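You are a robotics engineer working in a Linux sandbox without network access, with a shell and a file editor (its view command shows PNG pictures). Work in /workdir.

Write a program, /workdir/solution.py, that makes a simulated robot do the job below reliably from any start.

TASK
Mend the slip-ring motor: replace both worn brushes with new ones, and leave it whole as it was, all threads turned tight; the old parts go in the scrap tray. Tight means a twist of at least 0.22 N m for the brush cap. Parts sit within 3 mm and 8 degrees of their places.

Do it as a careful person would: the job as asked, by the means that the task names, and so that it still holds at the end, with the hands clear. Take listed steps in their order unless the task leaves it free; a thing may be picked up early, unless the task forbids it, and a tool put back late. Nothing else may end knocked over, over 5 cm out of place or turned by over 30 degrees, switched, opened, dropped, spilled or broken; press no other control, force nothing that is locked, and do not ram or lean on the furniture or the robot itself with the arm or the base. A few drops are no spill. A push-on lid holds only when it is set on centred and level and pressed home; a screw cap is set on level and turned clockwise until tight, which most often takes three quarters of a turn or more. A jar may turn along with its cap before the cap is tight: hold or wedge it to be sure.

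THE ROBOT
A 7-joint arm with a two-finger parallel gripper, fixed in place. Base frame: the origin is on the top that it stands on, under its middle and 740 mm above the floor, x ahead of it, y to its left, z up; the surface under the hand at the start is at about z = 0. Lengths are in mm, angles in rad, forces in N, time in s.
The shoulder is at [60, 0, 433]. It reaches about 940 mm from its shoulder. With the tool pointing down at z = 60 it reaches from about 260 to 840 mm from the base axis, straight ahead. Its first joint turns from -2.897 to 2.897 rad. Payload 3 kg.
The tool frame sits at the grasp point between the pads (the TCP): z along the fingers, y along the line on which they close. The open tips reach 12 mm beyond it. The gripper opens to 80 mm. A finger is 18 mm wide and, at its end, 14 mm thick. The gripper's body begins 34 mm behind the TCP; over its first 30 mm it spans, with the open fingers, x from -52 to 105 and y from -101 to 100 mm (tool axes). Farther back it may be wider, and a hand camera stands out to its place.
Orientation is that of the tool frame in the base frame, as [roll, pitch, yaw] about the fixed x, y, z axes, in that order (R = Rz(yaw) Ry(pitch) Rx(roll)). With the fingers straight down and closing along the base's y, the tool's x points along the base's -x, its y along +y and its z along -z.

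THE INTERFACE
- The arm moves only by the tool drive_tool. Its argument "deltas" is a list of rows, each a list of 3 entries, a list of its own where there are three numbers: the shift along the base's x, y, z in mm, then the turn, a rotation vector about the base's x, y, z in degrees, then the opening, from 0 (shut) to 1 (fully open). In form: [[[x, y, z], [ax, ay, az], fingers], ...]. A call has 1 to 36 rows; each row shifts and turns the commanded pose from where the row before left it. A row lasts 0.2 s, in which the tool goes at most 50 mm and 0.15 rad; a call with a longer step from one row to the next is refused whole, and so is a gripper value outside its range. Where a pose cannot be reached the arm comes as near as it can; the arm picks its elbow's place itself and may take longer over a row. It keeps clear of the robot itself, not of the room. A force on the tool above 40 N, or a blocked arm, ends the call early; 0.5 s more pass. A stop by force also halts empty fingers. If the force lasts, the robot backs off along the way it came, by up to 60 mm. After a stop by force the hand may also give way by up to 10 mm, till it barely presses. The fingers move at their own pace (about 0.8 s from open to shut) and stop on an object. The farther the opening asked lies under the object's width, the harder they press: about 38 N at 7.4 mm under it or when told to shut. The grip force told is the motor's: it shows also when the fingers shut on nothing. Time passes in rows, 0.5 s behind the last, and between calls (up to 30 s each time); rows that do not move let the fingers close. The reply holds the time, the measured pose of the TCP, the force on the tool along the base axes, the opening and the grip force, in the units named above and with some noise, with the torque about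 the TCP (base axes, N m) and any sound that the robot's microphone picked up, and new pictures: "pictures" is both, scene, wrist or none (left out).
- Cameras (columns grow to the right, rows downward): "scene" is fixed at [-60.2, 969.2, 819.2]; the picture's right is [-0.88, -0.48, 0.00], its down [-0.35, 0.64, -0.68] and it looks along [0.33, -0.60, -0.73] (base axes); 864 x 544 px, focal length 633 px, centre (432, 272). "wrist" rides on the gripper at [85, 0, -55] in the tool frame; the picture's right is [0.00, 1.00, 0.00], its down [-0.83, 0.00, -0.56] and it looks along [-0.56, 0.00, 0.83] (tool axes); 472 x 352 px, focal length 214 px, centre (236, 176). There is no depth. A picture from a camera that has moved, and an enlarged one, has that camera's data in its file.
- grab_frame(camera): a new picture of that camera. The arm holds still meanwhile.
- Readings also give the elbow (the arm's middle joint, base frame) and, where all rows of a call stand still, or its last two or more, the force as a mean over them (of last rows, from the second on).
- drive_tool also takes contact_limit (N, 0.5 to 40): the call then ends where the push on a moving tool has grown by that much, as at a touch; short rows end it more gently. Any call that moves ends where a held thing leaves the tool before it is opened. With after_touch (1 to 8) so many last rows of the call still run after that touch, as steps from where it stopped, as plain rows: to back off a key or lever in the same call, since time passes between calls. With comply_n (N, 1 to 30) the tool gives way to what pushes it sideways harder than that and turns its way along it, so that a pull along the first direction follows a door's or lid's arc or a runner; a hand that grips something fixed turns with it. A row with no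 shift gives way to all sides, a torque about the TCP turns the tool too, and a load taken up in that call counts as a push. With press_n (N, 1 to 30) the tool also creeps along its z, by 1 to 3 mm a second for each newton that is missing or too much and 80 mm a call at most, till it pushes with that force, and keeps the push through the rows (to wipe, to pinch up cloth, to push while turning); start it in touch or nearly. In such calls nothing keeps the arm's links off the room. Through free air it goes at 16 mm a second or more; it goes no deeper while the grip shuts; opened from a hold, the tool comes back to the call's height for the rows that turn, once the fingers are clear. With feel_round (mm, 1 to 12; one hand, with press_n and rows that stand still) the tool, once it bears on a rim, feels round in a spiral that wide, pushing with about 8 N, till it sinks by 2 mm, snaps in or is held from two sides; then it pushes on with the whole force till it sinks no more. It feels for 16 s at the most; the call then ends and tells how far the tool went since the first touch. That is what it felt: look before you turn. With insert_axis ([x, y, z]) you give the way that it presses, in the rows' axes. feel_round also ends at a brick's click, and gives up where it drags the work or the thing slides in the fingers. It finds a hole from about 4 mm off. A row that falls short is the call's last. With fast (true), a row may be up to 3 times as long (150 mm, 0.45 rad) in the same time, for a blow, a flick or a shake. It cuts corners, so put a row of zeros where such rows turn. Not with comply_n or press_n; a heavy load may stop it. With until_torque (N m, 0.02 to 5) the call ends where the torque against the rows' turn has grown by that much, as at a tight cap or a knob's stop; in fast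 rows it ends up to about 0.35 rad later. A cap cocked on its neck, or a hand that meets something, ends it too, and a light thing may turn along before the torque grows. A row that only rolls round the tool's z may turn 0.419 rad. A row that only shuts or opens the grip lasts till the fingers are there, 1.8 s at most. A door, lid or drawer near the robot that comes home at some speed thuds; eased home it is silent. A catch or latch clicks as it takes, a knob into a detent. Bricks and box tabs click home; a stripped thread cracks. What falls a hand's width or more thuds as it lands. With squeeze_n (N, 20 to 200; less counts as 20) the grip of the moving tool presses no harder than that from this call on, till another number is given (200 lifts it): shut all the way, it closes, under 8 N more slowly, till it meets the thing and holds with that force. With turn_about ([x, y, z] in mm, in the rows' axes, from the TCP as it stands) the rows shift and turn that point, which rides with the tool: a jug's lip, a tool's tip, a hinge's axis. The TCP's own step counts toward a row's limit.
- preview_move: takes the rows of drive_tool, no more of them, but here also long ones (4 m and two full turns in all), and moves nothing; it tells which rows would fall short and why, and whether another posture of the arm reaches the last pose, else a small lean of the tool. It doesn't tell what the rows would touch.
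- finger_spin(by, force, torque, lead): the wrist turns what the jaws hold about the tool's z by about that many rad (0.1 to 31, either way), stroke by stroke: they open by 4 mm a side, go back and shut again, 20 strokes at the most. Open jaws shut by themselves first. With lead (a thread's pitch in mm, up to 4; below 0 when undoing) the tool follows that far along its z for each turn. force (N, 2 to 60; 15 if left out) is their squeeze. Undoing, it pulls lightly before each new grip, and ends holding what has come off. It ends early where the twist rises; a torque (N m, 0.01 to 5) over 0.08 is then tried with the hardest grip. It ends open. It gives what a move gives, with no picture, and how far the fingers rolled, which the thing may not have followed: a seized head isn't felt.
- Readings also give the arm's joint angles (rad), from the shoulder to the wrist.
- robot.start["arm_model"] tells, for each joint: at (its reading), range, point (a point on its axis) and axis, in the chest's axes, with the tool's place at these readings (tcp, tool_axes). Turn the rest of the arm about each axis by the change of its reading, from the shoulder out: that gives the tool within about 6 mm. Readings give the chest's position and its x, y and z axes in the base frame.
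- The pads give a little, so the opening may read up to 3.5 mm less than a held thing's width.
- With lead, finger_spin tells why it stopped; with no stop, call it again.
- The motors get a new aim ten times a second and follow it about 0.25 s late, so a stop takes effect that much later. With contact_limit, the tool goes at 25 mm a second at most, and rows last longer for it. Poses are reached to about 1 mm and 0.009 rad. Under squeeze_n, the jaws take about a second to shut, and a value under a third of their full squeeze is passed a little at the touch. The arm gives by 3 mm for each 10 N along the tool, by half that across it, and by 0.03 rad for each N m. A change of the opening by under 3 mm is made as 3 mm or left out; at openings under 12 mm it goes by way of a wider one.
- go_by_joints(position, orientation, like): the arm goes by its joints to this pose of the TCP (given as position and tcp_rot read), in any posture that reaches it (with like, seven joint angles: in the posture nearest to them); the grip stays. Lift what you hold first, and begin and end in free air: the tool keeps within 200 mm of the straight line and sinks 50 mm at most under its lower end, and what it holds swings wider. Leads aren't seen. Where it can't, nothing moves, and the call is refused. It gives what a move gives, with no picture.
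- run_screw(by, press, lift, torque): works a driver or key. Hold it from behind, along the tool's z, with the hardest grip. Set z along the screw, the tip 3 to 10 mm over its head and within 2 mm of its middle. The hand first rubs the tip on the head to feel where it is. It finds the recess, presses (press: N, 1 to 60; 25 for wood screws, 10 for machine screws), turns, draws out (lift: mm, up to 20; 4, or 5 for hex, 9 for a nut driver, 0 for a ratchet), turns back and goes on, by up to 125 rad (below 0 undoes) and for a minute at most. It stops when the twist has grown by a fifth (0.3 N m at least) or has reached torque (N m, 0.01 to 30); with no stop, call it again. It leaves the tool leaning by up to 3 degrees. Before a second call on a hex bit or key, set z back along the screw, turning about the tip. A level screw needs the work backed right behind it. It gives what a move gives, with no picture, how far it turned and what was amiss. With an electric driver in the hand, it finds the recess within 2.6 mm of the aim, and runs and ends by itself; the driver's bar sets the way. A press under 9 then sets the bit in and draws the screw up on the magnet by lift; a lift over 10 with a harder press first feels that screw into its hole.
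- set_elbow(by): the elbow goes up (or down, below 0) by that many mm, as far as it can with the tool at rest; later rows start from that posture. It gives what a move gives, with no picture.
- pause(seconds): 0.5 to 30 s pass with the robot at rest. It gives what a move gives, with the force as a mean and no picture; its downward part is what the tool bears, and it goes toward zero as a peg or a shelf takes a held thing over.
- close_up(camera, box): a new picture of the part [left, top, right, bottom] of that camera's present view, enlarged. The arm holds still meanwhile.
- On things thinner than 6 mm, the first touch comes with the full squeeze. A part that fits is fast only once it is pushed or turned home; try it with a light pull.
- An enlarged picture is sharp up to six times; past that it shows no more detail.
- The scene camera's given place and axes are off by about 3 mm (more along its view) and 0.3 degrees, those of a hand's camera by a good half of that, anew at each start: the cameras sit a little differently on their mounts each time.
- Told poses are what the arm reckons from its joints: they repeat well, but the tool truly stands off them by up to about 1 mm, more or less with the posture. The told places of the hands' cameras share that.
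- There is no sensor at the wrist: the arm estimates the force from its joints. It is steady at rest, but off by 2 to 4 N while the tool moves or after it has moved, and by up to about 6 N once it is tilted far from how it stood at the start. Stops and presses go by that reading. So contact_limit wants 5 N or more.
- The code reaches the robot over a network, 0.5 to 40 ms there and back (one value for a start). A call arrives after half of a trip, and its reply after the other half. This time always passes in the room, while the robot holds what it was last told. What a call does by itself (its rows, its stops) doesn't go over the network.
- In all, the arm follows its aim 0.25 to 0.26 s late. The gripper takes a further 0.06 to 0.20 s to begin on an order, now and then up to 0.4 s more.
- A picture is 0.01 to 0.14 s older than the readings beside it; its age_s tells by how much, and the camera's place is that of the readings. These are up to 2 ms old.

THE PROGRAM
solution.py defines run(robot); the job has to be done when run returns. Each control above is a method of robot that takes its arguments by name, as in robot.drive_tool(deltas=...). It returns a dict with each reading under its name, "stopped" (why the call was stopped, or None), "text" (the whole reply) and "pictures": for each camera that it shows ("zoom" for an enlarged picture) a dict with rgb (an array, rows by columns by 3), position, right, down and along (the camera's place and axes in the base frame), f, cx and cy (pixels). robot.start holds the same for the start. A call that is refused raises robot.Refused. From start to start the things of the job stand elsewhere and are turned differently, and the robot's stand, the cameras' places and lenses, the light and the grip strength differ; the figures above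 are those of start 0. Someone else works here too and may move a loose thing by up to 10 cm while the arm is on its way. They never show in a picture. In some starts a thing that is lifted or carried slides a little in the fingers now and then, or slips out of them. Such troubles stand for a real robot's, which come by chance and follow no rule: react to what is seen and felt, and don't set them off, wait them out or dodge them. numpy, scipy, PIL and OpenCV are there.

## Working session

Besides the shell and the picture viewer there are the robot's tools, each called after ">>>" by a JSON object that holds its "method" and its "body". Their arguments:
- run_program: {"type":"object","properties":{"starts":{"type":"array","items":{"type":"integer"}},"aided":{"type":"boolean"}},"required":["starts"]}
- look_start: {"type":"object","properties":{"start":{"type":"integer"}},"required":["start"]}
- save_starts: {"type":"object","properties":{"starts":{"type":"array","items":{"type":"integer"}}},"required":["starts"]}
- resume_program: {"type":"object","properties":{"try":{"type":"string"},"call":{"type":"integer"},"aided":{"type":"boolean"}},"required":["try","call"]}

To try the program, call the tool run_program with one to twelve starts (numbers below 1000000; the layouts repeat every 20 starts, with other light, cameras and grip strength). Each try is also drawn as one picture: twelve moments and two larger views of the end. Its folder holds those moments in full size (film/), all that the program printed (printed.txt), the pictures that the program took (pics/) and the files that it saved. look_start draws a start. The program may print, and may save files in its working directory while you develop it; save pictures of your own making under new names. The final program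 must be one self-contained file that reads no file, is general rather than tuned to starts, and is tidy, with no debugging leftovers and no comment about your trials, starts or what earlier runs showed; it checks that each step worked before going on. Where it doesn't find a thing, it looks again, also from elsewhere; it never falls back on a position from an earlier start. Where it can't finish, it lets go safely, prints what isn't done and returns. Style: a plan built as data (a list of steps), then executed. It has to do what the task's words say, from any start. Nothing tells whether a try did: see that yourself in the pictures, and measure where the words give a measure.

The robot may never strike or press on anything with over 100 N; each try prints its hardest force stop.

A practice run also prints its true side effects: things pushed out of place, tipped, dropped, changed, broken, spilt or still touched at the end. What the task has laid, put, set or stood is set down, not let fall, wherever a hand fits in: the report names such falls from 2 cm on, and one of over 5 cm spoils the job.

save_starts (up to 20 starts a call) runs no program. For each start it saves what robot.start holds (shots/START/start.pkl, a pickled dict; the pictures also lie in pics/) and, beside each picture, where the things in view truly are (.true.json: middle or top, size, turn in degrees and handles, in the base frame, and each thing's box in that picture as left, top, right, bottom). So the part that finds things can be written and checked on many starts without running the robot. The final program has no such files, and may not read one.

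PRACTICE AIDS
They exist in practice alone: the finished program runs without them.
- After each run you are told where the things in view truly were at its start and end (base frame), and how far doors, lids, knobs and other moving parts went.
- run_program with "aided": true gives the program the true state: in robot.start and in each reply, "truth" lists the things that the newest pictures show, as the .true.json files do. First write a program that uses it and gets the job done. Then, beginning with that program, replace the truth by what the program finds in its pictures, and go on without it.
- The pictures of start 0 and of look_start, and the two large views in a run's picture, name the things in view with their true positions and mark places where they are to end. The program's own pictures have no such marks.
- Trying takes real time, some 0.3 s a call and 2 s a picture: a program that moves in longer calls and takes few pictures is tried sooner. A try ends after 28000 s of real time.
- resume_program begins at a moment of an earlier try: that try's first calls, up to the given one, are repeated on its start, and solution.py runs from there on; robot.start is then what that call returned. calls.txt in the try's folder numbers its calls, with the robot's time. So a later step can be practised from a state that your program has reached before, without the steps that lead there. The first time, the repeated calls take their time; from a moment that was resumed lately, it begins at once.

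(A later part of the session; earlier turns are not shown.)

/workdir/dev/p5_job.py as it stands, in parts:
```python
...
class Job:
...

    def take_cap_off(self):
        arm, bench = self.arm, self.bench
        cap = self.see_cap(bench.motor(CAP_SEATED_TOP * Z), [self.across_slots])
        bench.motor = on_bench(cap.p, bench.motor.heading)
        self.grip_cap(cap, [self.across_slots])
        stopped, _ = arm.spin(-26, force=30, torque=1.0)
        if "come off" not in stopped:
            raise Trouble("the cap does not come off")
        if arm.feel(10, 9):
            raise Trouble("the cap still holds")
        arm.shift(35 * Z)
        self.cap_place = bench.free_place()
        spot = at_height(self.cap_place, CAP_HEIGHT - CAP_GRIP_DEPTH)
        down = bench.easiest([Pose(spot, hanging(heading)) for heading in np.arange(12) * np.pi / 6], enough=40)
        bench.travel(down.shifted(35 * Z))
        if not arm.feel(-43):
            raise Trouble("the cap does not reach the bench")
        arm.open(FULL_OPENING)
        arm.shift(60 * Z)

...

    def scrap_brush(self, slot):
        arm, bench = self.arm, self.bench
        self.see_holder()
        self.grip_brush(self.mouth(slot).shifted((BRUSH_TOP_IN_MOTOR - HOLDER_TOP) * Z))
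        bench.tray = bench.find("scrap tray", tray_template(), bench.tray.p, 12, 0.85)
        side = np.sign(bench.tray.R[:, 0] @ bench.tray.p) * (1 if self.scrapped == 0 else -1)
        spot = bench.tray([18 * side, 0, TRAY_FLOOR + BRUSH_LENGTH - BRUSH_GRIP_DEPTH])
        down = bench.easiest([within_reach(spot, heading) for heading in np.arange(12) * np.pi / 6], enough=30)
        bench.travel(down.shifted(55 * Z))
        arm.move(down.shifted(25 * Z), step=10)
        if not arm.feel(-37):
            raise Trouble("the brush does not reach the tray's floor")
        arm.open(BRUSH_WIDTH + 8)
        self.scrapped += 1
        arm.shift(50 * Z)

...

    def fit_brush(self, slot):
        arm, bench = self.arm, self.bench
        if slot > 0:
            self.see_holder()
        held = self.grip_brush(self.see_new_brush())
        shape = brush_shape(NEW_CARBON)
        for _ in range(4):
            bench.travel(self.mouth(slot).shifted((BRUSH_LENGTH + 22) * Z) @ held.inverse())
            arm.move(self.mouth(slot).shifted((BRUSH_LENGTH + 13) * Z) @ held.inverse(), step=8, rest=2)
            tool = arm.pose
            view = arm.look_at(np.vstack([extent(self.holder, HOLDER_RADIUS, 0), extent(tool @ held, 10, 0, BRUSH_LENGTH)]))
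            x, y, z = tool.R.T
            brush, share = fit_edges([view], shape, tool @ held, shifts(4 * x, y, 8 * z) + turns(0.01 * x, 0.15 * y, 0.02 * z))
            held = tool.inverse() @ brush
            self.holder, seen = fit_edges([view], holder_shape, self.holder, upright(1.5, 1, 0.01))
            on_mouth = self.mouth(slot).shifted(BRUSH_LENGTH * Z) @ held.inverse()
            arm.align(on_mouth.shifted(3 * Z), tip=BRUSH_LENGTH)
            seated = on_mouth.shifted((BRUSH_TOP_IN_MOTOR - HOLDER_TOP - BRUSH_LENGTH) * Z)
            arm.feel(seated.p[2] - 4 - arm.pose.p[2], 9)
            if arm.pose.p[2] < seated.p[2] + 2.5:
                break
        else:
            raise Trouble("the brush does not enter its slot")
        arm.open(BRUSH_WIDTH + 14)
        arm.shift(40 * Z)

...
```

```bash
cd /workdir; cat runs/018_start2/log.txt | sed -n '17,200p' | grep -v "look grab\|close_up" | sed 's/take_cap_off/tco/;s/scrap_brush/sb/;s/fit_brush/fb/;s/  */ /g;s/stopped in row.*changed by/TOUCH/' | cut -c1-215
```

```text
#9 10.5 tco/grip_cap/align p[359.5 379.7 169.2] h-87.2 l[0.11 0.1 ] n3 e[-0.47 -0.26 0.43] F[-1.6, -0.1, -0.1] M0.04 g80.0/0.1 q[ 1.2 -0.27 -0.9 ] 
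#10 11.4 tco/grip_cap/align/shift p[359.5 379.7 169.4] h-87.3 l[0.11 0.1 ] n2 e[-0.76 -0.42 0.88] F[-1.5, -0.2, -0.2] M0.04 g80.0/0.0 q[ 1.2 -0.27 -0.9 ] 
#11 12.4 tco/grip_cap/align/shift p[360.2 380.3 168.2] h-87.3 l[0.11 0.1 ] n2 e[-0.34 0.03 0.06] F[-1.3, 0.1, -0.2] M-0.02 g80.0/0.1 q[ 1.2 -0.26 -0.9 ] 
#12 15.1 tco/grip_cap/feel/shift p[359.4 380.5 138.7] h-87.3 l[0.11 0.1 ] n11 e[-1.14 0.23 0.56] F[-0.3, 0.3, 0.0] M-0.01 g80.0/0.1 q[ 1.16 -0.21 -0.93] 
#13 16.4 tco/grip_cap/grip p[359.8 380.6 138.8] h-87.3 l[0.11 0.1 ] n3 e[-0.74 0.33 0.66] F[-1.9, -1.7, -0.3] M0.03 g53.2/37.5 q[ 1.16 -0.21 -0.93] 
#14 79.8 tco/spin p[360.2 379.2 149.8] h103.3 l[-0.44 0.11] F[-0.9, 0.5, -0.8] M-0.06 g53.8/31.4 q[-0.04 0.83 -3.39] (-15.882, 6) it has come off its thread and is still held
#15 81.1 tco/feel/shift p[359.4 379.7 159.5] h103.3 l[-0.44 0.11] n4 e[-0.8 0.5 -0.3] F[-0.1, 0.5, -1.9] M-0.09 g53.8/31.1 q[-0.06 0.86 -3.41] 
#16 82.2 tco/shift p[360.2 378.9 195.1] h103.2 l[-0.44 0.11] n3 e[ 0. -0.3 0.3] F[-0.9, 0.7, -1.6] M0.09 g53.8/31.4 q[-0.16 0.98 -3.48] 
#17 90.1 tco/travel p[200.1 350.9 124. ] h-149.9 l[-0.26 0.05] n36 e[ 0.1 0.9 -0.12] F[-0.6, -0.9, -0.4] M-0.11 g53.8/31.2 q[0.55 0.44 1.35] 
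#18 91.2 tco/travel p[199.2 351.1 56.9] h-149.9 l[0.22 0.26] n3 e[-0.8 1.1 67.02] F[0.2, -0.3, -0.6] M0.02 g53.8/30.8 q[0.84 0.12 1.67] 
#19 94.6 tco/feel/shift p[199.7 350.8 21. ] h-149.9 l[0.22 0.26] n15 e[-0.3 0.8 7. ] F[-1.0, -3.8, 11.8] M-0.14 g53.8/30.9 q[0.94 0.01 1.88] TOUCH as much as was asked; the commanded po
#20 96.2 tco/open p[199.6 350.4 20.9] h-149.9 l[0.12 0.2 ] n3 e[-0.1 -0.4 -0.1] F[-0.3, -0.1, -0.9] M-0.06 g79.7/0.1 q[0.94 0.01 1.88] 
#21 97.7 tco/shift p[199.6 351.1 81.4] h-149.9 l[0.12 0.2 ] n5 e[-0.1 0.3 0.4] F[-0.5, 0.5, -0.9] M0.0 g79.7/0.0 q[0.74 0.22 1.55] 
#22 100.8 sb/see_holder/hover/travel p[357.6 439.4 184.7] h-87.7 l[ 0.12 -0.09] n13 e[ 0.37 -0.5 -0.3 ] F[-1.4, 0.4, -1.0] M-0.04 g79.7/0.0 q[ 0.1 0.83 -0.12] 
 FIT holder_shape v7 q0.55 p[359.79 379.93 130.15] h90.0 moved[-0.18 -0.03 0.15] [ 0. 0. -2.66] | worn brush [360.0, 370.0, 125.0] yaw -90.0 tilt 0 0.1s
#24 102.7 sb/grip_brush/open p[357.6 439.4 184.6] h-87.8 l[ 0.12 -0.09] n3 e[ 0.37 -0.5 -0.4 ] F[-1.4, 0.3, -0.9] M-0.04 g30.0/0.0 q[ 0.1 0.83 -0.12] 
#25 104.2 sb/grip_brush/travel p[359.8 369.1 176.9] h-90.1 l[ 0.11 -0.21] n5 e[ 0.02 -0.83 -0.25] F[0.3, 0.7, -0.2] M-0.09 g30.0/0.1 q[-0.03 0.83 -0.14] 
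#26 105.3 sb/grip_brush/align p[359.8 369.5 165.6] h-90.1 l[-0. -0.21] n3 e[ 0.02 -0.43 0.45] F[-1.3, 0.3, 0.4] M-0.04 g30.0/0.0 q[ 0. 0.78 -0.12] 
#27 106.2 sb/grip_brush/align/shift p[359.7 369.5 165.6] h-90.1 l[-0. -0.21] n2 e[-0.08 -0.69 0.73] F[-1.2, 0.3, 0.4] M-0.03 g30.0/0.0 q[ 0. 0.78 -0.12] 
#28 107.1 sb/grip_brush/align/shift p[359.7 369.4 164.2] h-90.1 l[-0. -0.21] n2 e[-0.13 -1.04 -0.4 ] F[-1.3, 0.0, 0.6] M-0.04 g30.0/0.0 q[ 0.01 0.78 -0.11] 
#29 108.1 sb/grip_brush/align/shift p[359.9 370.1 164.8] h-90.1 l[-0. -0.21] n2 e[ 0.02 -0.66 -0.37] F[-1.1, -0.2, 0.2] M0.0 g30.0/0.1 q[ 0.01 0.78 -0.11] 
#30 110.0 sb/grip_brush/feel/shift p[360.2 370.8 145.1] h-90.2 l[ 0.11 -0.21] n7 e[ 0.32 0.04 -0.07] F[-1.3, -1.6, 0.2] M-0.09 g30.0/0.0 q[ 0.06 0.71 -0.07] 
#31 111.5 sb/grip_brush/grip p[360.2 370.8 145.1] h-90.1 l[ 0.11 -0.21] n3 e[ 0.32 0.04 -0.07] F[-1.3, -1.4, 0.4] M-0.09 g15.4/38.5 q[ 0.06 0.71 -0.07] 
#32 114.2 sb/grip_brush/feel/shift p[360.2 370.7 176.8] h-90.1 l[-0. -0.21] n11 e[ 0.32 -0.06 -0.37] F[-0.6, 0.1, -1.7] M0.02 g15.4/38.5 q[-0.02 0.82 -0.15] 
#33 117.4 sb/find/hover/travel p[324.4 717.1 200. ] h-60.2 l[13.25 -5.95] n13 e[-0.22 -0.31 0. ] F[-0.8, -0.3, -0.2] M0.02 g15.4/38.2 q[ 0.67 0.73 -0.41] 
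 SEARCH tray v8 s1.00 p[329.15 711.66] h-89.6 | scrap tray [330.0, 710.0, 6.0] yaw -90.0 tilt None 0.1s
#35 122.2 sb/travel p[329.1 729.9 103.5] h59.4 l[17.07 -7.28] n21 e[ 0.07 0.24 -0.5 ] F[-2.1, -0.5, -0.4] M0.02 g15.4/38.0 q[ 0.63 0.84 -2.38] 
#36 123.5 sb p[329.6 730.1 73.7] h59.4 l[17.12 -7.18] n4 e[ 0.57 0.44 -0.3 ] F[0.2, -0.2, 0.4] M0.04 g15.4/37.7 q[ 0.66 0.81 -2.38] 
#37 126.5 sb/feel/shift p[328.9 730.3 47.8] h59.5 l[17.08 -7.25] n13 e[-0.13 0.64 10.8 ] F[-1.0, -0.5, 0.2] M0.06 g15.4/37.8 q[ 0.69 0.79 -2.4 ] TOUCH as much as was asked; the commanded po
#38 127.8 sb/open p[329.5 729.5 47.7] h59.9 l[17.08 -6.99] n3 e[ 0.6 -0.8 -0.1] F[-1.1, 0.1, -0.5] M-0.05 g24.2/0.1 q[ 0.69 0.79 -2.4 ] 
#39 129.1 sb/shift p[329.8 729.6 97.2] h59.9 l[16.79 -7.38] n4 e[ 0.9 -0.7 -0.6] F[-1.1, -1.0, -0.7] M-0.02 g24.2/0.0 q[ 0.65 0.81 -2.39] 
#40 134.8 sb/see_holder/hover/travel p[361.4 440. 184.6] h-89.8 l[0.11 0.32] n26 e[ 1.58 0.07 -0.4 ] F[-0.4, 0.5, -0.4] M0.02 g24.2/0.0 q[ 0.17 0.76 -0.15] 
 FIT holder_shape v9 q0.69 p[359.91 379.8 130.59] h89.9 moved[ 0.12 -0.13 0.59] [ 0. 0. -0.02] | worn brush [360.0, 390.0, 125.0] yaw -90.0 tilt 0 0.1s
#42 136.3 sb/grip_brush/open p[361.3 440. 184.5] h-89.7 l[0.11 0.32] n3 e[ 1.48 0.07 -0.5 ] F[-0.5, 0.5, -0.5] M0.02 g30.4/0.1 q[ 0.17 0.76 -0.15] 
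#43 137.8 sb/grip_brush/travel p[361. 389.1 177.8] h-89.8 l[0.11 0.32] n5 e[ 1.08 -0.7 0.21] F[-0.4, -1.1, 0.1] M-0.15 g30.4/0.0 q[ 0.07 0.76 -0.19] 
#44 138.9 sb/grip_brush/align p[361. 389.5 165.8] h-89.7 l[0.11 0.32] n3 e[ 1.08 -0.3 0.21] F[-0.6, -1.0, -0.6] M-0.01 g30.4/0.1 q[ 0.1 0.72 -0.17] 
#45 139.8 sb/grip_brush/align/shift p[360.7 390.5 165.7] h-89.8 l[0.11 0.32] n2 e[1.43 0.52 0.24] F[-0.8, -0.7, -0.4] M0.09 g30.4/0.0 q[ 0.11 0.72 -0.16] 
#46 140.8 sb/grip_brush/align/shift p[359.8 389.7 165.8] h-89.7 l[0.11 0.32] n2 e[1.01 0.13 0.4 ] F[-0.9, -0.7, -0.8] M-0.03 g30.4/0.0 q[ 0.11 0.72 -0.16] 
#47 142.7 sb/grip_brush/feel/shift p[360. 389.6 145. ] h-89.7 l[0.11 0.32] n7 e[ 1.21 0.03 -0.4 ] F[-1.2, 0.4, -0.7] M0.03 g30.4/0.0 q[ 0.16 0.66 -0.12] 
#48 144.0 sb/grip_brush/grip p[360. 389.7 145.1] h-89.7 l[0.11 0.32] n3 e[ 1.21 0.13 -0.3 ] F[-1.2, 0.4, -0.4] M0.04 g15.4/38.4 q[ 0.16 0.66 -0.12] 
#49 146.7 sb/grip_brush/feel/shift p[360.1 389. 176.7] h-89.7 l[0.11 0.32] n11 e[ 1.31 -0.57 -0.7 ] F[-0.9, 0.2, -0.8] M-0.02 g15.4/37.9 q[ 0.08 0.75 -0.19] 
#50 150.0 sb/find/hover/travel p[330.7 711.4 199.2] h-59.9 l[11.72 -5.16] n13 e[ 1.55 -0.26 -0.8 ] F[-2.3, -0.8, -0.3] M0.06 g15.4/38.7 q[ 0.68 0.71 -0.45] 
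 SEARCH tray v10 s1.00 p[330.39 709.13] h-89.7 | scrap tray [330.0, 711.0, 6.0] yaw -90.0 tilt None 0.1s
#52 154.9 sb/travel p[332.1 691. 104.1] h59.8 l[ 6.19 -3.03] n21 e[ 1.61 -0.13 0.1 ] F[-0.7, -0.1, -1.1] M0.09 g15.4/38.3 q[ 0.6 0.86 -2.49] 
#53 156.2 sb p[332.3 690.8 74. ] h60.4 l[ 6.22 -2.97] n4 e[ 1.81 -0.33 0. ] F[-0.7, -0.4, -0.5] M-0.12 g15.4/38.1 q[ 0.62 0.83 -2.51] 
#54 158.9 sb/feel/shift p[332.8 691.3 49. ] h60.4 l[ 6.22 -2.97] n13 e[ 2.31 0.17 12. ] F[0.3, 0.7, 0.6] M0.03 g15.4/38.1 q[ 0.64 0.82 -2.51] TOUCH as much as was asked; the commanded po
#55 160.2 sb/open p[331.9 690.8 48.9] h60.4 l[ 6.22 -2.97] n3 e[-0.9 -0.5 -0.1] F[0.0, 0.6, 0.6] M-0.07 g24.2/0.0 q[ 0.64 0.82 -2.51] 
#56 161.5 sb/shift p[332.2 690.6 98.6] h60.4 l[ 6.22 -2.97] n4 e[-0.6 -0.7 -0.4] F[-0.8, -0.6, -0.4] M-0.01 g24.2/0.0 q[ 0.6 0.86 -2.5 ] 
#57 167.0 fb/see_holder/hover/travel p[359.9 438.8 185. ] h-90.1 l[0.11 0.09] n25 e[-0.06 -1. 0. ] F[-0.1, 0.7, -1.3] M-0.07 g24.2/0.1 q[ 0.24 0.69 -0.18] 
 FIT holder_shape v11 q0.88 p[359.82 379.7 130.35] h90.0 moved[-0.09 -0.1 0.35] [0. 0. 0.03] | new brush [370.0, 232.0, 27.0] yaw -90.0 tilt 0 0.1s
 SEARCH brass v5 s0.85 p[369.72 187.6 ] h-69.4 | new brush [370.0, 188.0, 27.0] yaw -90.0 tilt 0 0.1s
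#59 169.8 fb/see_new_brush/find/hover/travel p[370. 186.5 200.1] h-120.2 l[0.14 0.02] n10 e[ 0.28 -1.1 0.1 ] F[-1.4, 0.1, 0.0] M-0.1 g24.2/0.1 q[-0.26 0.81 -0.52] 
 SEARCH brass v12 s1.00 p[370.82 228.94] h-51.1 | new brush [370.0, 232.0, 27.0] yaw -90.0 tilt 0 0.1s
 SEARCH brass v13 s1.00 p[369.23 229.34] h-15.9 | new brush [370.0, 232.0, 27.0] yaw -90.0 tilt 0 0.1s
 SEARCH brass v13 s0.97 p[371.05 187.07] h-69.0 | new brush [370.0, 188.0, 27.0] yaw -90.0 tilt 0 0.1s
#62 173.0 fb/see_new_brush/hover/travel p[362.1 210.4 84.9] h-69.1 l[ 0.01 -0.02] n12 e[ 0.01 -0.01 -0.1 ] F[-0.8, -0.1, -0.6] M-0.08 g24.2/0.2 q[ 0.3 0.1 -0.52] 
 FIT brush_shape v14 q0.86 p[369.79 187.8 49.97] h-89.8 moved[-1.26 0.73 -0.03] [ 0. 0. -20.81] | new brush [370.0, 188.0, 27.0] yaw -90.0 tilt 0 0.0s
#64 174.4 fb/grip_brush/open p[362.1 210.4 85. ] h-69.2 l[-0.01 0.03] n3 e[ 0.01 -0.01 0. ] F[-0.7, 0.0, -0.5] M-0.08 g30.4/0.0 q[ 0.3 0.1 -0.52] 
#65 176.2 fb/grip_brush/travel p[370.1 187.6 79.3] h-90.0 l[0. 0.09] n6 e[ 0.31 -0.2 0.33] F[0.0, 0.3, 0.1] M-0.04 g30.4/0.0 q[ 0.36 -0.01 -0.27] 
#66 177.3 fb/grip_brush/align p[369.8 187.4 66.9] h-90.0 l[0. 0.09] n3 e[ 0.01 -0.4 -0.07] F[-1.3, -0.2, -1.5] M0.03 g30.4/0.0 q[ 0.42 -0.07 -0.24] 
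#67 178.2 fb/grip_brush/align/shift p[369.8 187.5 66.9] h-90.0 l[0. 0.09] n2 e[ 0.02 -0.54 -0.11] F[-1.3, -0.3, -1.7] M0.03 g30.4/0.0 q[ 0.42 -0.07 -0.24] 
#68 180.1 fb/grip_brush/feel/shift p[369.8 187.4 47.4] h-90.0 l[0. 0.09] n7 e[ 0.02 -0.64 0.39] F[-0.1, -0.4, -0.2] M-0.09 g30.4/0.0 q[ 0.52 -0.16 -0.21] 
#69 181.6 fb/grip_brush/grip p[369.8 187.5 47.3] h-90.0 l[0. 0.03] n3 e[ 0.02 -0.54 0.29] F[-0.3, -0.4, -0.1] M-0.1 g15.4/38.3 q[ 0.52 -0.16 -0.21] 
#70 184.4 fb/grip_brush/feel/shift p[370. 187.5 78.8] h-90.0 l[0. 0.09] n11 e[ 0.22 -0.54 -0.21] F[0.0, 0.3, -1.3] M-0.2 g15.4/37.5 q[ 0.36 -0.02 -0.27] 
#71 187.4 fb/travel p[358.9 389.5 195.3] h-90.5 l[0.12 0.26] n12 e[-0.93 0.1 -0.39] F[-0.6, 0.6, -0.3] M0.07 g15.4/38.1 q[ 0.09 0.76 -0.26] 
#72 188.8 fb p[360.1 388.9 186.8] h-90.5 l[0.12 0.26] n4 e[ 0.27 -0.5 0.11] F[-0.1, 0.2, -0.8] M-0.17 g15.4/38.2 q[ 0.12 0.73 -0.24] 
 FIT brush_shape v15 q0.87 p[360.1 391.53 188.38] h-90.7 moved[-0. 2.34 -1.09] [-1. -0.5 -0.48] in tool [-2.63 0.03 -1.57] [0.54 0.99 0.28] | new brush [360.0, 390.0, 167.0] yaw -91.0 tilt 0 0.0s
 FIT holder_shape v15 q0.87 p[359.85 380.06 129.88] h90.0 moved[ 0.04 0.36 -0.47] [ 0. 0. -0.01] | new brush [360.0, 390.0, 167.0] yaw -91.0 tilt 0 0.0s
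#74 189.8 fb/align p[359.6 387.3 177.3] h-90.0 l[0.97 0.78] n2 e[-0.29 -0.16 0.03] F[-0.1, 0.1, -0.8] M-0.09 g15.4/38.2 q[ 0.12 0.71 -0.24] 
#75 190.8 fb/align/shift p[360.2 387.8 177. ] h-90.0 l[0.97 0.78] n2 e[ 0.02 0.24 -0.24] F[-0.7, -0.1, -0.4] M-0.09 g15.4/38.2 q[ 0.12 0.71 -0.24] 
#76 193.3 fb/feel/shift p[360. 388.6 153.1] h-89.9 l[1.09 0.78] n12 e[-0.18 1.04 10.59] F[-0.2, 1.3, 0.0] M-0.06 g15.4/37.1 q[ 0.18 0.63 -0.19] TOUCH as much as was asked; the commanded po
#77 194.9 fb/travel p[359.2 386.2 196.2] h-89.5 l[0.8 0.38] n5 e[-0.69 -1.26 -0.07] F[-1.1, -0.6, -0.3] M-0.15 g15.4/37.4 q[ 0.08 0.76 -0.29] 
#78 196.2 fb p[360. 385.9 187. ] h-89.5 l[0.8 0.38] n4 e[ 0.11 -1.56 -0.27] F[-0.1, -0.5, -0.8] M-0.22 g15.4/38.0 q[ 0.1 0.73 -0.27] 
 FIT brush_shape v16 q0.84 p[359.85 389.44 187.54] h-89.9 moved[-0.1 0.93 -1.06] [ 2.14 -0.41 -0.07] in tool [-3.55 0.12 -0.49] [ 0.96 -1.14 0.34] | new brush [360.0, 388.0, 167.0] yaw -89.0 tilt 2 0.1s
 FIT holder_shape v16 q0.87 p[359.91 379.87 129.86] h89.9 moved[ 0.05 -0.19 -0.03] [ 0. 0. -0.05] | new brush [360.0, 388.0, 167.0] yaw -89.0 tilt 2 0.0s
#80 197.3 fb/align p[360.7 384.8 178.3] h-89.5 l[-1.44 0.77] n2 e[ 0.65 -1.52 -0.13] F[-0.1, -0.2, 1.1] M0.07 g15.4/38.6 q[ 0.13 0.7 -0.25] 
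#81 198.2 fb/align/shift p[359.8 386. 178.8] h-89.5 l[-1.32 0.77] n2 e[ 0.23 -1.37 0.29] F[0.5, 0.3, -0.6] M0.04 g15.4/37.8 q[ 0.14 0.7 -0.25] 
#82 199.1 fb/align/shift p[359.8 386. 178.8] h-89.5 l[-1.32 0.77] n2 e[ 0.17 -1.64 0.51] F[0.4, 0.2, -0.6] M0.04 g15.4/38.2 q[ 0.14 0.7 -0.25] 
#83 202.4 fb/feel/shift p[359.9 388.5 147.3] h-89.6 l[-1.27 0.71] n12 e[0.27 0.86 4.37] F[0.4, 3.5, 0.0] M-0.08 g15.4/38.0 q[ 0.22 0.61 -0.18] TOUCH as much as was asked; the commanded po
#84 204.3 fb/open p[360. 388.5 147.1] h-89.5 l[-1.33 0.82] n3 e[ 0.1 0. -0.2] F[-0.7, -0.8, 0.3] M0.04 g30.4/0.1 q[ 0.22 0.61 -0.18] 
#85 205.4 fb/shift p[359.7 386.1 187. ] h-89.5 l[-1.33 0.82] n3 e[-0.2 -2.4 -0.3] F[-0.6, -0.1, -1.5] M0.01 g30.4/0.1 q[ 0.12 0.73 -0.27] 
 SEARCH brass v5 s0.85 p[369.72 187.6 ] h-69.4 | new brush [370.0, 232.0, 27.0] yaw -90.0 tilt 0 0.1s
#86 207.9 fb/see_new_brush/find/hover/travel p[369.5 185.3 199.7] h-120.1 l[0.14 0.02] n9 e[-0.22 -2.3 -0.3 ] F[0.3, 0.5, 0.1] M-0.14 g30.4/0.1 q[-0.26 0.81 -0.53] 
 SEARCH brass v17 s0.97 p[370.16 228.06] h-17.1 | new brush [370.0, 232.0, 27.0] yaw -90.0 tilt 0 0.1s
 SEARCH brass v18 s1.00 p[369.65 228.85] h-13.2 | new brush [370.0, 232.0, 27.0] yaw -90.0 tilt 0 0.1s
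TROUBLE fb/see_new_brush/easiest ('there is no room for the hand',)
```

```bash
cd /workdir; ls; ls dev runs; wc -l dev/*.py; cat dev/build.sh; cat dev/p1_head.py dev/p2_vision.py
```

```text
dev
pics
runs
shots
solution.py
start0
dev:
base.py
build.sh
ed.py
geo.py
lib.py
mont.py
p1_head.py
p2_vision.py
p3_find.py
p4_arm.py
p5_job.py
t1.py
t2.py
t3.py
t4.py
t5.py
t6.py
t7.py
t8.py
t9.py
wrap.py
x1.py

runs:
002_start0
003_start0
004_start0
005_start0
006_start0
007_start0
008_start0
009_start0
010_start1
011_start0
011_start1
016_start2
017_start2
018_start2
   49 dev/base.py
    8 dev/ed.py
   29 dev/geo.py
   63 dev/lib.py
    9 dev/mont.py
  110 dev/p1_head.py
  233 dev/p2_vision.py
   82 dev/p3_find.py
  185 dev/p4_arm.py
  322 dev/p5_job.py
    8 dev/t1.py
   24 dev/t2.py
   38 dev/t3.py
   17 dev/t4.py
   17 dev/t5.py
   11 dev/t6.py
   11 dev/t7.py
   15 dev/t8.py
   13 dev/t9.py
   65 dev/wrap.py
   19 dev/x1.py
 1328 total
#!/bin/bash
cd /workdir; cat dev/p[0-9]_*.py > solution.py
for f in "$@"; do cat dev/$f.py >> solution.py; done
python3 -c "import ast;ast.parse(open('/workdir/solution.py').read())"; python3 -m pyflakes solution.py 2>/dev/null | head
"""Change both brushes of the slip-ring motor.

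Lengths are in mm, angles in rad. Things are found by their colours and then placed exactly by fitting
their edges in enlarged pictures of the hand camera, which is first calibrated on the fingers.
"""
import itertools

import cv2
import numpy as np
from scipy import ndimage
from scipy.spatial.transform import Rotation

X, Y, Z = np.eye(3)

# The arm.
SHOULDER_AHEAD, UPRIGHT_REACH, STAND_RADIUS, STAND_HEIGHT = 60.0, 745.0, 250.0, 110.0
ROLL_RANGE = (-3.35, 1.8)                   # of the last joint, with a margin

# The hand, in tool axes.
CAMERA_PLACE, CAMERA_AIM = (85.0, 0.0, -55.0), (0.0, 0.0, 70.0)
FULL_OPENING = 80.0
FINGER_TIP, FINGER_HALF_WIDTH, FINGER_THICKNESS = 12.0, 9.0, 14.0
PAD_FRONT, PAD_TOP = 9.2, -6.35
PAD_SEAM_FRONT, PAD_SEAM_TOP = 9.2, 7.9     # how far behind the pad's face it meets the white finger

# The parts. The motor's frame lies on the bench under the cap, with x towards the shaft.
CAP_RADIUS, CAP_HEIGHT, CAP_CHAMFER, CAP_SEATED_TOP, THREAD_PITCH = 27.0, 33.0, 2.0, 152.0, 2.0
HOLDER_RADIUS, HOLDER_TOP, THREAD_START = 22.0, 130.0, 126.0
SLOT_OFFSET, SLOT_THICKNESS, SLOT_WIDTH, SLOT_CHAMFER = 10.0, 10.5, 16.5, 1.0
MOTOR_AXIS_HEIGHT = 66.0
MOTOR_DRUMS = ((-43, 50, 41), (48, 184, 61), (184, 218, 8))     # from x, to x, radius
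MOTOR_FEET = (58, -78, 0), (165, 78, 20)
BRUSH_THICKNESS, BRUSH_WIDTH, BRUSH_LENGTH, HEAD_HEIGHT, HEAD_BEVEL = 10.0, 16.0, 46.0, 10.0, 0.4
NEW_CARBON, WORN_CARBON = 24.0, 12.0
BRUSH_TOP_IN_MOTOR, BRUSH_TOP_IN_RACK = 148.0, 50.0
TRAY_SIZE, TRAY_RIM, TRAY_FLOOR = (120.0, 100.0), 40.0, 6.0
LEAFLET_WIDTH, LEAFLET_HEIGHT, LEAFLET_LEAN, LEAFLET_DEPTH = 425.0, 262.0, 145.0, 195.0
CAP_GRIP_DEPTH, BRUSH_GRIP_DEPTH = 11.0, 3.0     # of the TCP under a part's top


class Trouble(Exception):
    """A step did not work out."""


# ---------------------------------------------------------------- geometry

def unit(v):
    return v / np.linalg.norm(v, axis=-1, keepdims=True)


def wrap(angle):
    return (angle + np.pi) % (2 * np.pi) - np.pi


def turn(rotation_vector):
    return Rotation.from_rotvec(rotation_vector).as_matrix()


def heading_of(v):
    return np.arctan2(v[1], v[0])


def at_height(point, z):
    return np.array([point[0], point[1], z])


def grid(*axes):
    return np.stack(np.meshgrid(*axes, indexing="ij"), -1).reshape(-1, len(axes)).astype(float)


def hanging(heading, tilt=0.0):
    """Axes with z down and x at the heading; a tilt swings z towards the heading and raises x."""
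    return turn(Z * heading) @ np.diag([1.0, -1.0, -1.0]) @ turn(Y * tilt)


class Pose:
    """A frame: origin p, and axes as the columns of R."""

    def __init__(self, p, R=np.eye(3)):
        self.p, self.R = np.array(p, float), R

    def __call__(self, points):
        return np.asarray(points, float) @ self.R.T + self.p

    def __matmul__(self, other):
        return Pose(self(other.p), self.R @ other.R)

    def inverse(self):
        return Pose(-self.p @ self.R, self.R.T)

    def shifted(self, by):
        return Pose(self.p + by, self.R)

    @property
    def heading(self):
        """The heading of x, also where a hanging frame is tilted about its y."""
        return heading_of(np.cross(self.R[:, 1], Z * np.sign(self.R[2, 2])))


def on_bench(point, heading):
    return Pose(at_height(point, 0), turn(Z * heading))


def box_distance(points, low, high):
    outside = np.maximum(np.asarray(low) - points, points - np.asarray(high))
    return np.linalg.norm(np.maximum(outside, 0), axis=-1) + np.minimum(outside.max(-1), 0)


def cylinder_distance(radial, along, radius, start, end):
    return box_distance(np.stack([radial, along], -1), (-radius, start), (radius, end))


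# ---------------------------------------------------------------- pictures

def white_gains(rgb):
    """Channel gains that make the brightest unclipped parts of a whole picture neutral."""
    pixels = rgb.reshape(-1, 3).astype(float)
    pixels = pixels[pixels.max(1) < 250]
    level = pixels.sum(1)
    white = np.median(pixels[level >= np.percentile(level, 95)], 0)
    return white.mean() / white


def camera_pose(picture):
    axes = np.array([picture["right"], picture["down"], picture["along"]], float)
    return Pose(picture["position"], Rotation.from_matrix(axes.T).as_matrix())


class View:
    """A white-balanced picture with its camera."""

    def __init__(self, picture, gains, camera):
        self.rgb = (picture["rgb"] * gains).astype(np.float32)
        self.eye, self.axes = camera.p, camera.R.T
        self.focal = picture["f"]
        self.centre = np.array([picture["cx"], picture["cy"]]) - 0.5
        self.size = np.array(self.rgb.shape[1::-1])
        smooth = cv2.GaussianBlur(self.rgb, (0, 0), 0.8) + 4
        self.level = smooth.mean(2)
        self.red = np.log(smooth[..., 0] / smooth[..., 1])
        self.blue = np.log(smooth[..., 2] / smooth[..., 1])

    def project(self, points):
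        local = (np.asarray(points, float) - self.eye) @ self.axes.T
        return self.centre + self.focal * local[..., :2] / np.maximum(local[..., 2:], 1e-3)

    def on_level(self, pixels, z):
        """Where the rays through these pixels meet the height z."""
        rays = (np.asarray(pixels, float) - self.centre) / self.focal @ self.axes[:2] + self.axes[2]
        return self.eye + rays * (z - self.eye[2]) / np.minimum(rays[..., 2:], -1e-3)

    def contains(self, pixels, margin=0):
        return ((pixels >= margin) & (pixels <= self.size - 1 - margin)).all(-1)

    def sample(self, image, points, outside=0.0):
        """The image's values where these points show."""
        pixels = self.project(points)
        index = np.rint(np.clip(pixels, 0, self.size - 1)).astype(int)
        return np.where(self.contains(pixels), image[index[..., 1], index[..., 0]], outside)

    def mask(self, colour):
        red, blue = self.red, self.blue
        if colour.startswith("not "):
            return ~self.mask(colour[4:])
        if colour == "print":
            return self.mask("motor") | self.mask("black")
        if colour == "bench":
            return (red < -0.3) & (blue < -0.03)
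        if colour == "motor":
            return (red < -0.1) & (red > -0.5) & (blue > 0.02) & (blue < 0.25)
        if colour == "tray":
            return (red > 0.65) & (blue > -0.3)
        if colour == "brass":
            return (red > -0.2) & (red < 0.45) & (blue < -0.6)
        if colour == "holder":
            return (red > 0.15) & (red < 0.65) & (blue > -0.35)
        if colour == "rust":
            return (red > 0.05) & (red < 0.5) & (blue < -0.12)
        bench = self.mask("bench")
        bench_level = np.median(self.level[bench] if bench.any() else self.level)
        neutral = (np.abs(red) < 0.15) & (np.abs(blue) < 0.17)
        if colour == "white":
            return neutral & (self.level > 1.45 * bench_level)
        return neutral & (self.level < {"dark": 1.25, "black": 0.85}[colour] * bench_level)


# ---------------------------------------------------------------- edge fitting
# A shape maps the eye's place in a thing's frame to its visible edges: rows of point and tangent.

def line(start, end, count):
    start, end = np.array(start, float), np.array(end, float)
    along = (np.arange(count)[:, None] + 0.5) / count
    return np.hstack([start + along * (end - start), np.tile(unit(end - start), (count, 1))])


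def circle(radius, z, count=72):
    a = np.arange(count) * 2 * np.pi / count
    c, s, zero = np.cos(a), np.sin(a), np.zeros(count)
    return np.stack([radius * c, radius * s, zero + z, -s, c, zero], 1)


def unhidden(edges, eye, boxes):
    """The edges that none of the boxes (low corner, high corner) hides."""
    points = edges[:, :3]
    ray = unit(eye - points) + 1e-9
    seen = np.ones(len(edges), bool)
    for low, high in boxes:
        a, b = (np.asarray(low) - points) / ray, (np.asarray(high) - points) / ray
        seen &= np.maximum(a, b).min(1) < np.maximum(np.minimum(a, b).max(1), 0) + 0.05
    return edges[seen]


def box_edges(low, high, spacing=1.2):
    edges = []
    for axis in range(3):
        for corner in itertools.product(*[(low[i],) if i == axis else (low[i], high[i]) for i in range(3)]):
            start, way = np.array(corner, float), np.eye(3)[axis]
            length = high[axis] - low[axis]
            edges.append(line(start + way, start + way * (length - 1), min(12, int(length / spacing))))
    return np.vstack(edges)


def finger_shape(gap):
    def shape(eye):
        edges = []
        for side in (-1, 1):
            front, top = side * (gap / 2 + PAD_SEAM_FRONT), side * (gap / 2 + PAD_SEAM_TOP)
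            edges += [line((PAD_FRONT, front, PAD_TOP + 2), (PAD_FRONT, front, 8), 16),
                      line((PAD_FRONT - 2, top, PAD_TOP), (2 - PAD_FRONT, top, PAD_TOP), 16)]
        return np.vstack(edges)
    return shape


def cap_shape(eye):
    """The cap's outline. Its frame lies in the middle of its top, with z towards the open end."""
    reach = np.hypot(eye[0], eye[1])
    edges = []
    for z, end_seen in ((CAP_CHAMFER, eye[2] < 0), (CAP_HEIGHT, eye[2] > CAP_HEIGHT)):
        rim = circle(CAP_RADIUS, z)
        edges.append(rim[(rim[:, :2] @ eye[:2] > CAP_RADIUS ** 2) != end_seen])
    if reach > CAP_RADIUS:
        for angle in heading_of(eye) + np.arccos(CAP_RADIUS / reach) * np.array([-1, 1]):
            foot = CAP_RADIUS * np.array([np.cos(angle), np.sin(angle), 0])
            edges.append(line(foot + 2 * Z, foot + (CAP_HEIGHT - 2) * Z, 8))
    return np.vstack(edges)


def holder_shape(eye):
    """The holder's rim and the chamfers of its slots. Its frame lies in the middle of its top."""
    rim = circle(HOLDER_RADIUS, 0)
    edges = [rim[rim[:, :2] @ unit(eye)[:2] < HOLDER_RADIUS / 5]]
    for side, (out, z) in itertools.product((-1, 1), ((0, -SLOT_CHAMFER), (SLOT_CHAMFER, 0))):
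        y = side * (SLOT_WIDTH / 2 + out)
        edges.append(line((-18, y, z), (18, y, z), 16))
        for slot in (-SLOT_OFFSET, SLOT_OFFSET):
            x = slot + side * (SLOT_THICKNESS / 2 + out)
            if out or side * (x - eye[0]) > -0.5 * eye[2]:
                edges.append(line((x, -7, z), (x, 7, z), 8))
    return np.vstack(edges)


def brush_shape(carbon_length, hidden_by=()):
    """A brush's head and carbon. Its frame lies in the middle of the head's top, with z towards the carbon."""
    half = np.array([BRUSH_THICKNESS, BRUSH_WIDTH]) / 2
    boxes = [(np.r_[-half, start], np.r_[half, end])
             for start, end in ((HEAD_BEVEL, HEAD_HEIGHT), (BRUSH_LENGTH - carbon_length, BRUSH_LENGTH))]
    edges = np.vstack([box_edges(*box) for box in boxes])
    spring = ((-4, -4, HEAD_HEIGHT), (4, 4, BRUSH_LENGTH - carbon_length))
    return lambda eye: unhidden(edges, eye, [*boxes, spring, *hidden_by])


def contrast(view, pixels, normals, reach):
    """How sharply the colour changes at each half pixel across each edge point, on a scale from 0 to 1."""
    steps = np.arange(-reach - 0.5, reach + 0.6, 0.5)
    image = cv2.GaussianBlur(view.rgb, (0, 0), 1.0)
    across = pixels[:, None] + steps[:, None] * normals[:, None]
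    tangents = normals[:, None, ::-1] * [1, -1]
    colours = np.mean([cv2.remap(image, (across + k * tangents).astype(np.float32), None, cv2.INTER_LINEAR,
                                 borderMode=cv2.BORDER_REPLICATE) for k in (-2, 0, 2)], 0)
    change = colours[:, 2:] - colours[:, :-2]
    grey = change.mean(2, keepdims=True)
    strength = np.linalg.norm(grey + 2 * (change - grey), axis=2)
    level = ndimage.uniform_filter1d(colours.mean(2), 41, axis=1, mode="nearest")[:, 1:-1]
    strength /= level + 20
    return strength / (strength + 0.08)


def fit_edges(views, shape, pose, moves):
    """Shift and turn the pose within the moves (rows of shift and rotation vector) till its edges match.

    Returns the pose and the share of the edge points that lie on an edge of the pictures.
    """
    moves = np.array(moves, float)
    random = np.random.default_rng(0)
    share = 0.0
    for spread in (1.0, 0.5, 0.2, 0, 0, 0):
        seen = []
        for view in views:
            edges = shape(pose.inverse()(view.eye))
            points, tangents = pose(edges[:, :3]), edges[:, 3:] @ pose.R.T
            inside = view.contains(view.project(points), 4)
            points, tangents = points[inside], tangents[inside]
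            pixels = view.project(points)
            normals = unit(view.project(points + 0.1 * tangents) - pixels)[:, ::-1] * [1, -1]
            flow = moves[:, None, :3] + np.cross(moves[:, None, 3:], points - pose.p)
            slopes = ((view.project(points + 0.01 * flow) - pixels) * normals).sum(2).T * 100
            if len(points):
                seen.append((view, pixels, normals, slopes))
        if not seen:
            return pose, 0.0
        slopes = np.vstack([item[3] for item in seen])
        reach = int(np.clip(spread * np.abs(slopes).sum(1).max(), 3, 120))
        profiles = np.vstack([contrast(*item[:3], reach) for item in seen])
        rows = np.arange(len(slopes))
        if spread:
            blur = max(1.0, spread * np.linalg.norm(slopes, axis=1).mean() / 6)
            profiles = ndimage.gaussian_filter1d(profiles, blur, axis=1)
            step = np.zeros(len(moves))
            for scale, count in ((1, 8000), (0.3, 1500), (0.1, 500)):
                trials = np.clip(step + scale * spread * random.uniform(-1, 1, (count, len(moves))), -spread, spread)
                index = np.clip(np.rint(2 * (trials @ slopes.T + reach)).astype(int), 0, 4 * reach)
                step = trials[profiles[rows, index].mean(1).argmax()]
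        else:
            peak = profiles[:, 1:-1].argmax(1) + 1
            before, best, after = (profiles[rows, peak + k] for k in (-1, 0, 1))
            sharp = (best >= np.maximum(before, after)) & (best > 0.25)
            offset = (peak + np.clip(0.5 * (before - after) / (before - 2 * best + after - 1e-9), -1, 1)) / 2 - reach
            step = np.zeros(len(moves))
            for _ in range(5):
                weight = sharp * best / (1 + (offset - slopes @ step) ** 2)
                step = np.linalg.solve(slopes.T * weight @ slopes + 20 * np.eye(len(moves)), slopes.T * weight @ offset)
            share = np.mean(sharp & (np.abs(offset - slopes @ step) < 2))
        move = step @ moves
        pose = Pose(pose.p + move[:3], turn(move[3:]) @ pose.R)
    return pose, share


def shifts(*vectors):
    return [np.r_[v, 0, 0, 0] for v in vectors]


def turns(*vectors):
    return [np.r_[0, 0, 0, v] for v in vectors]
```

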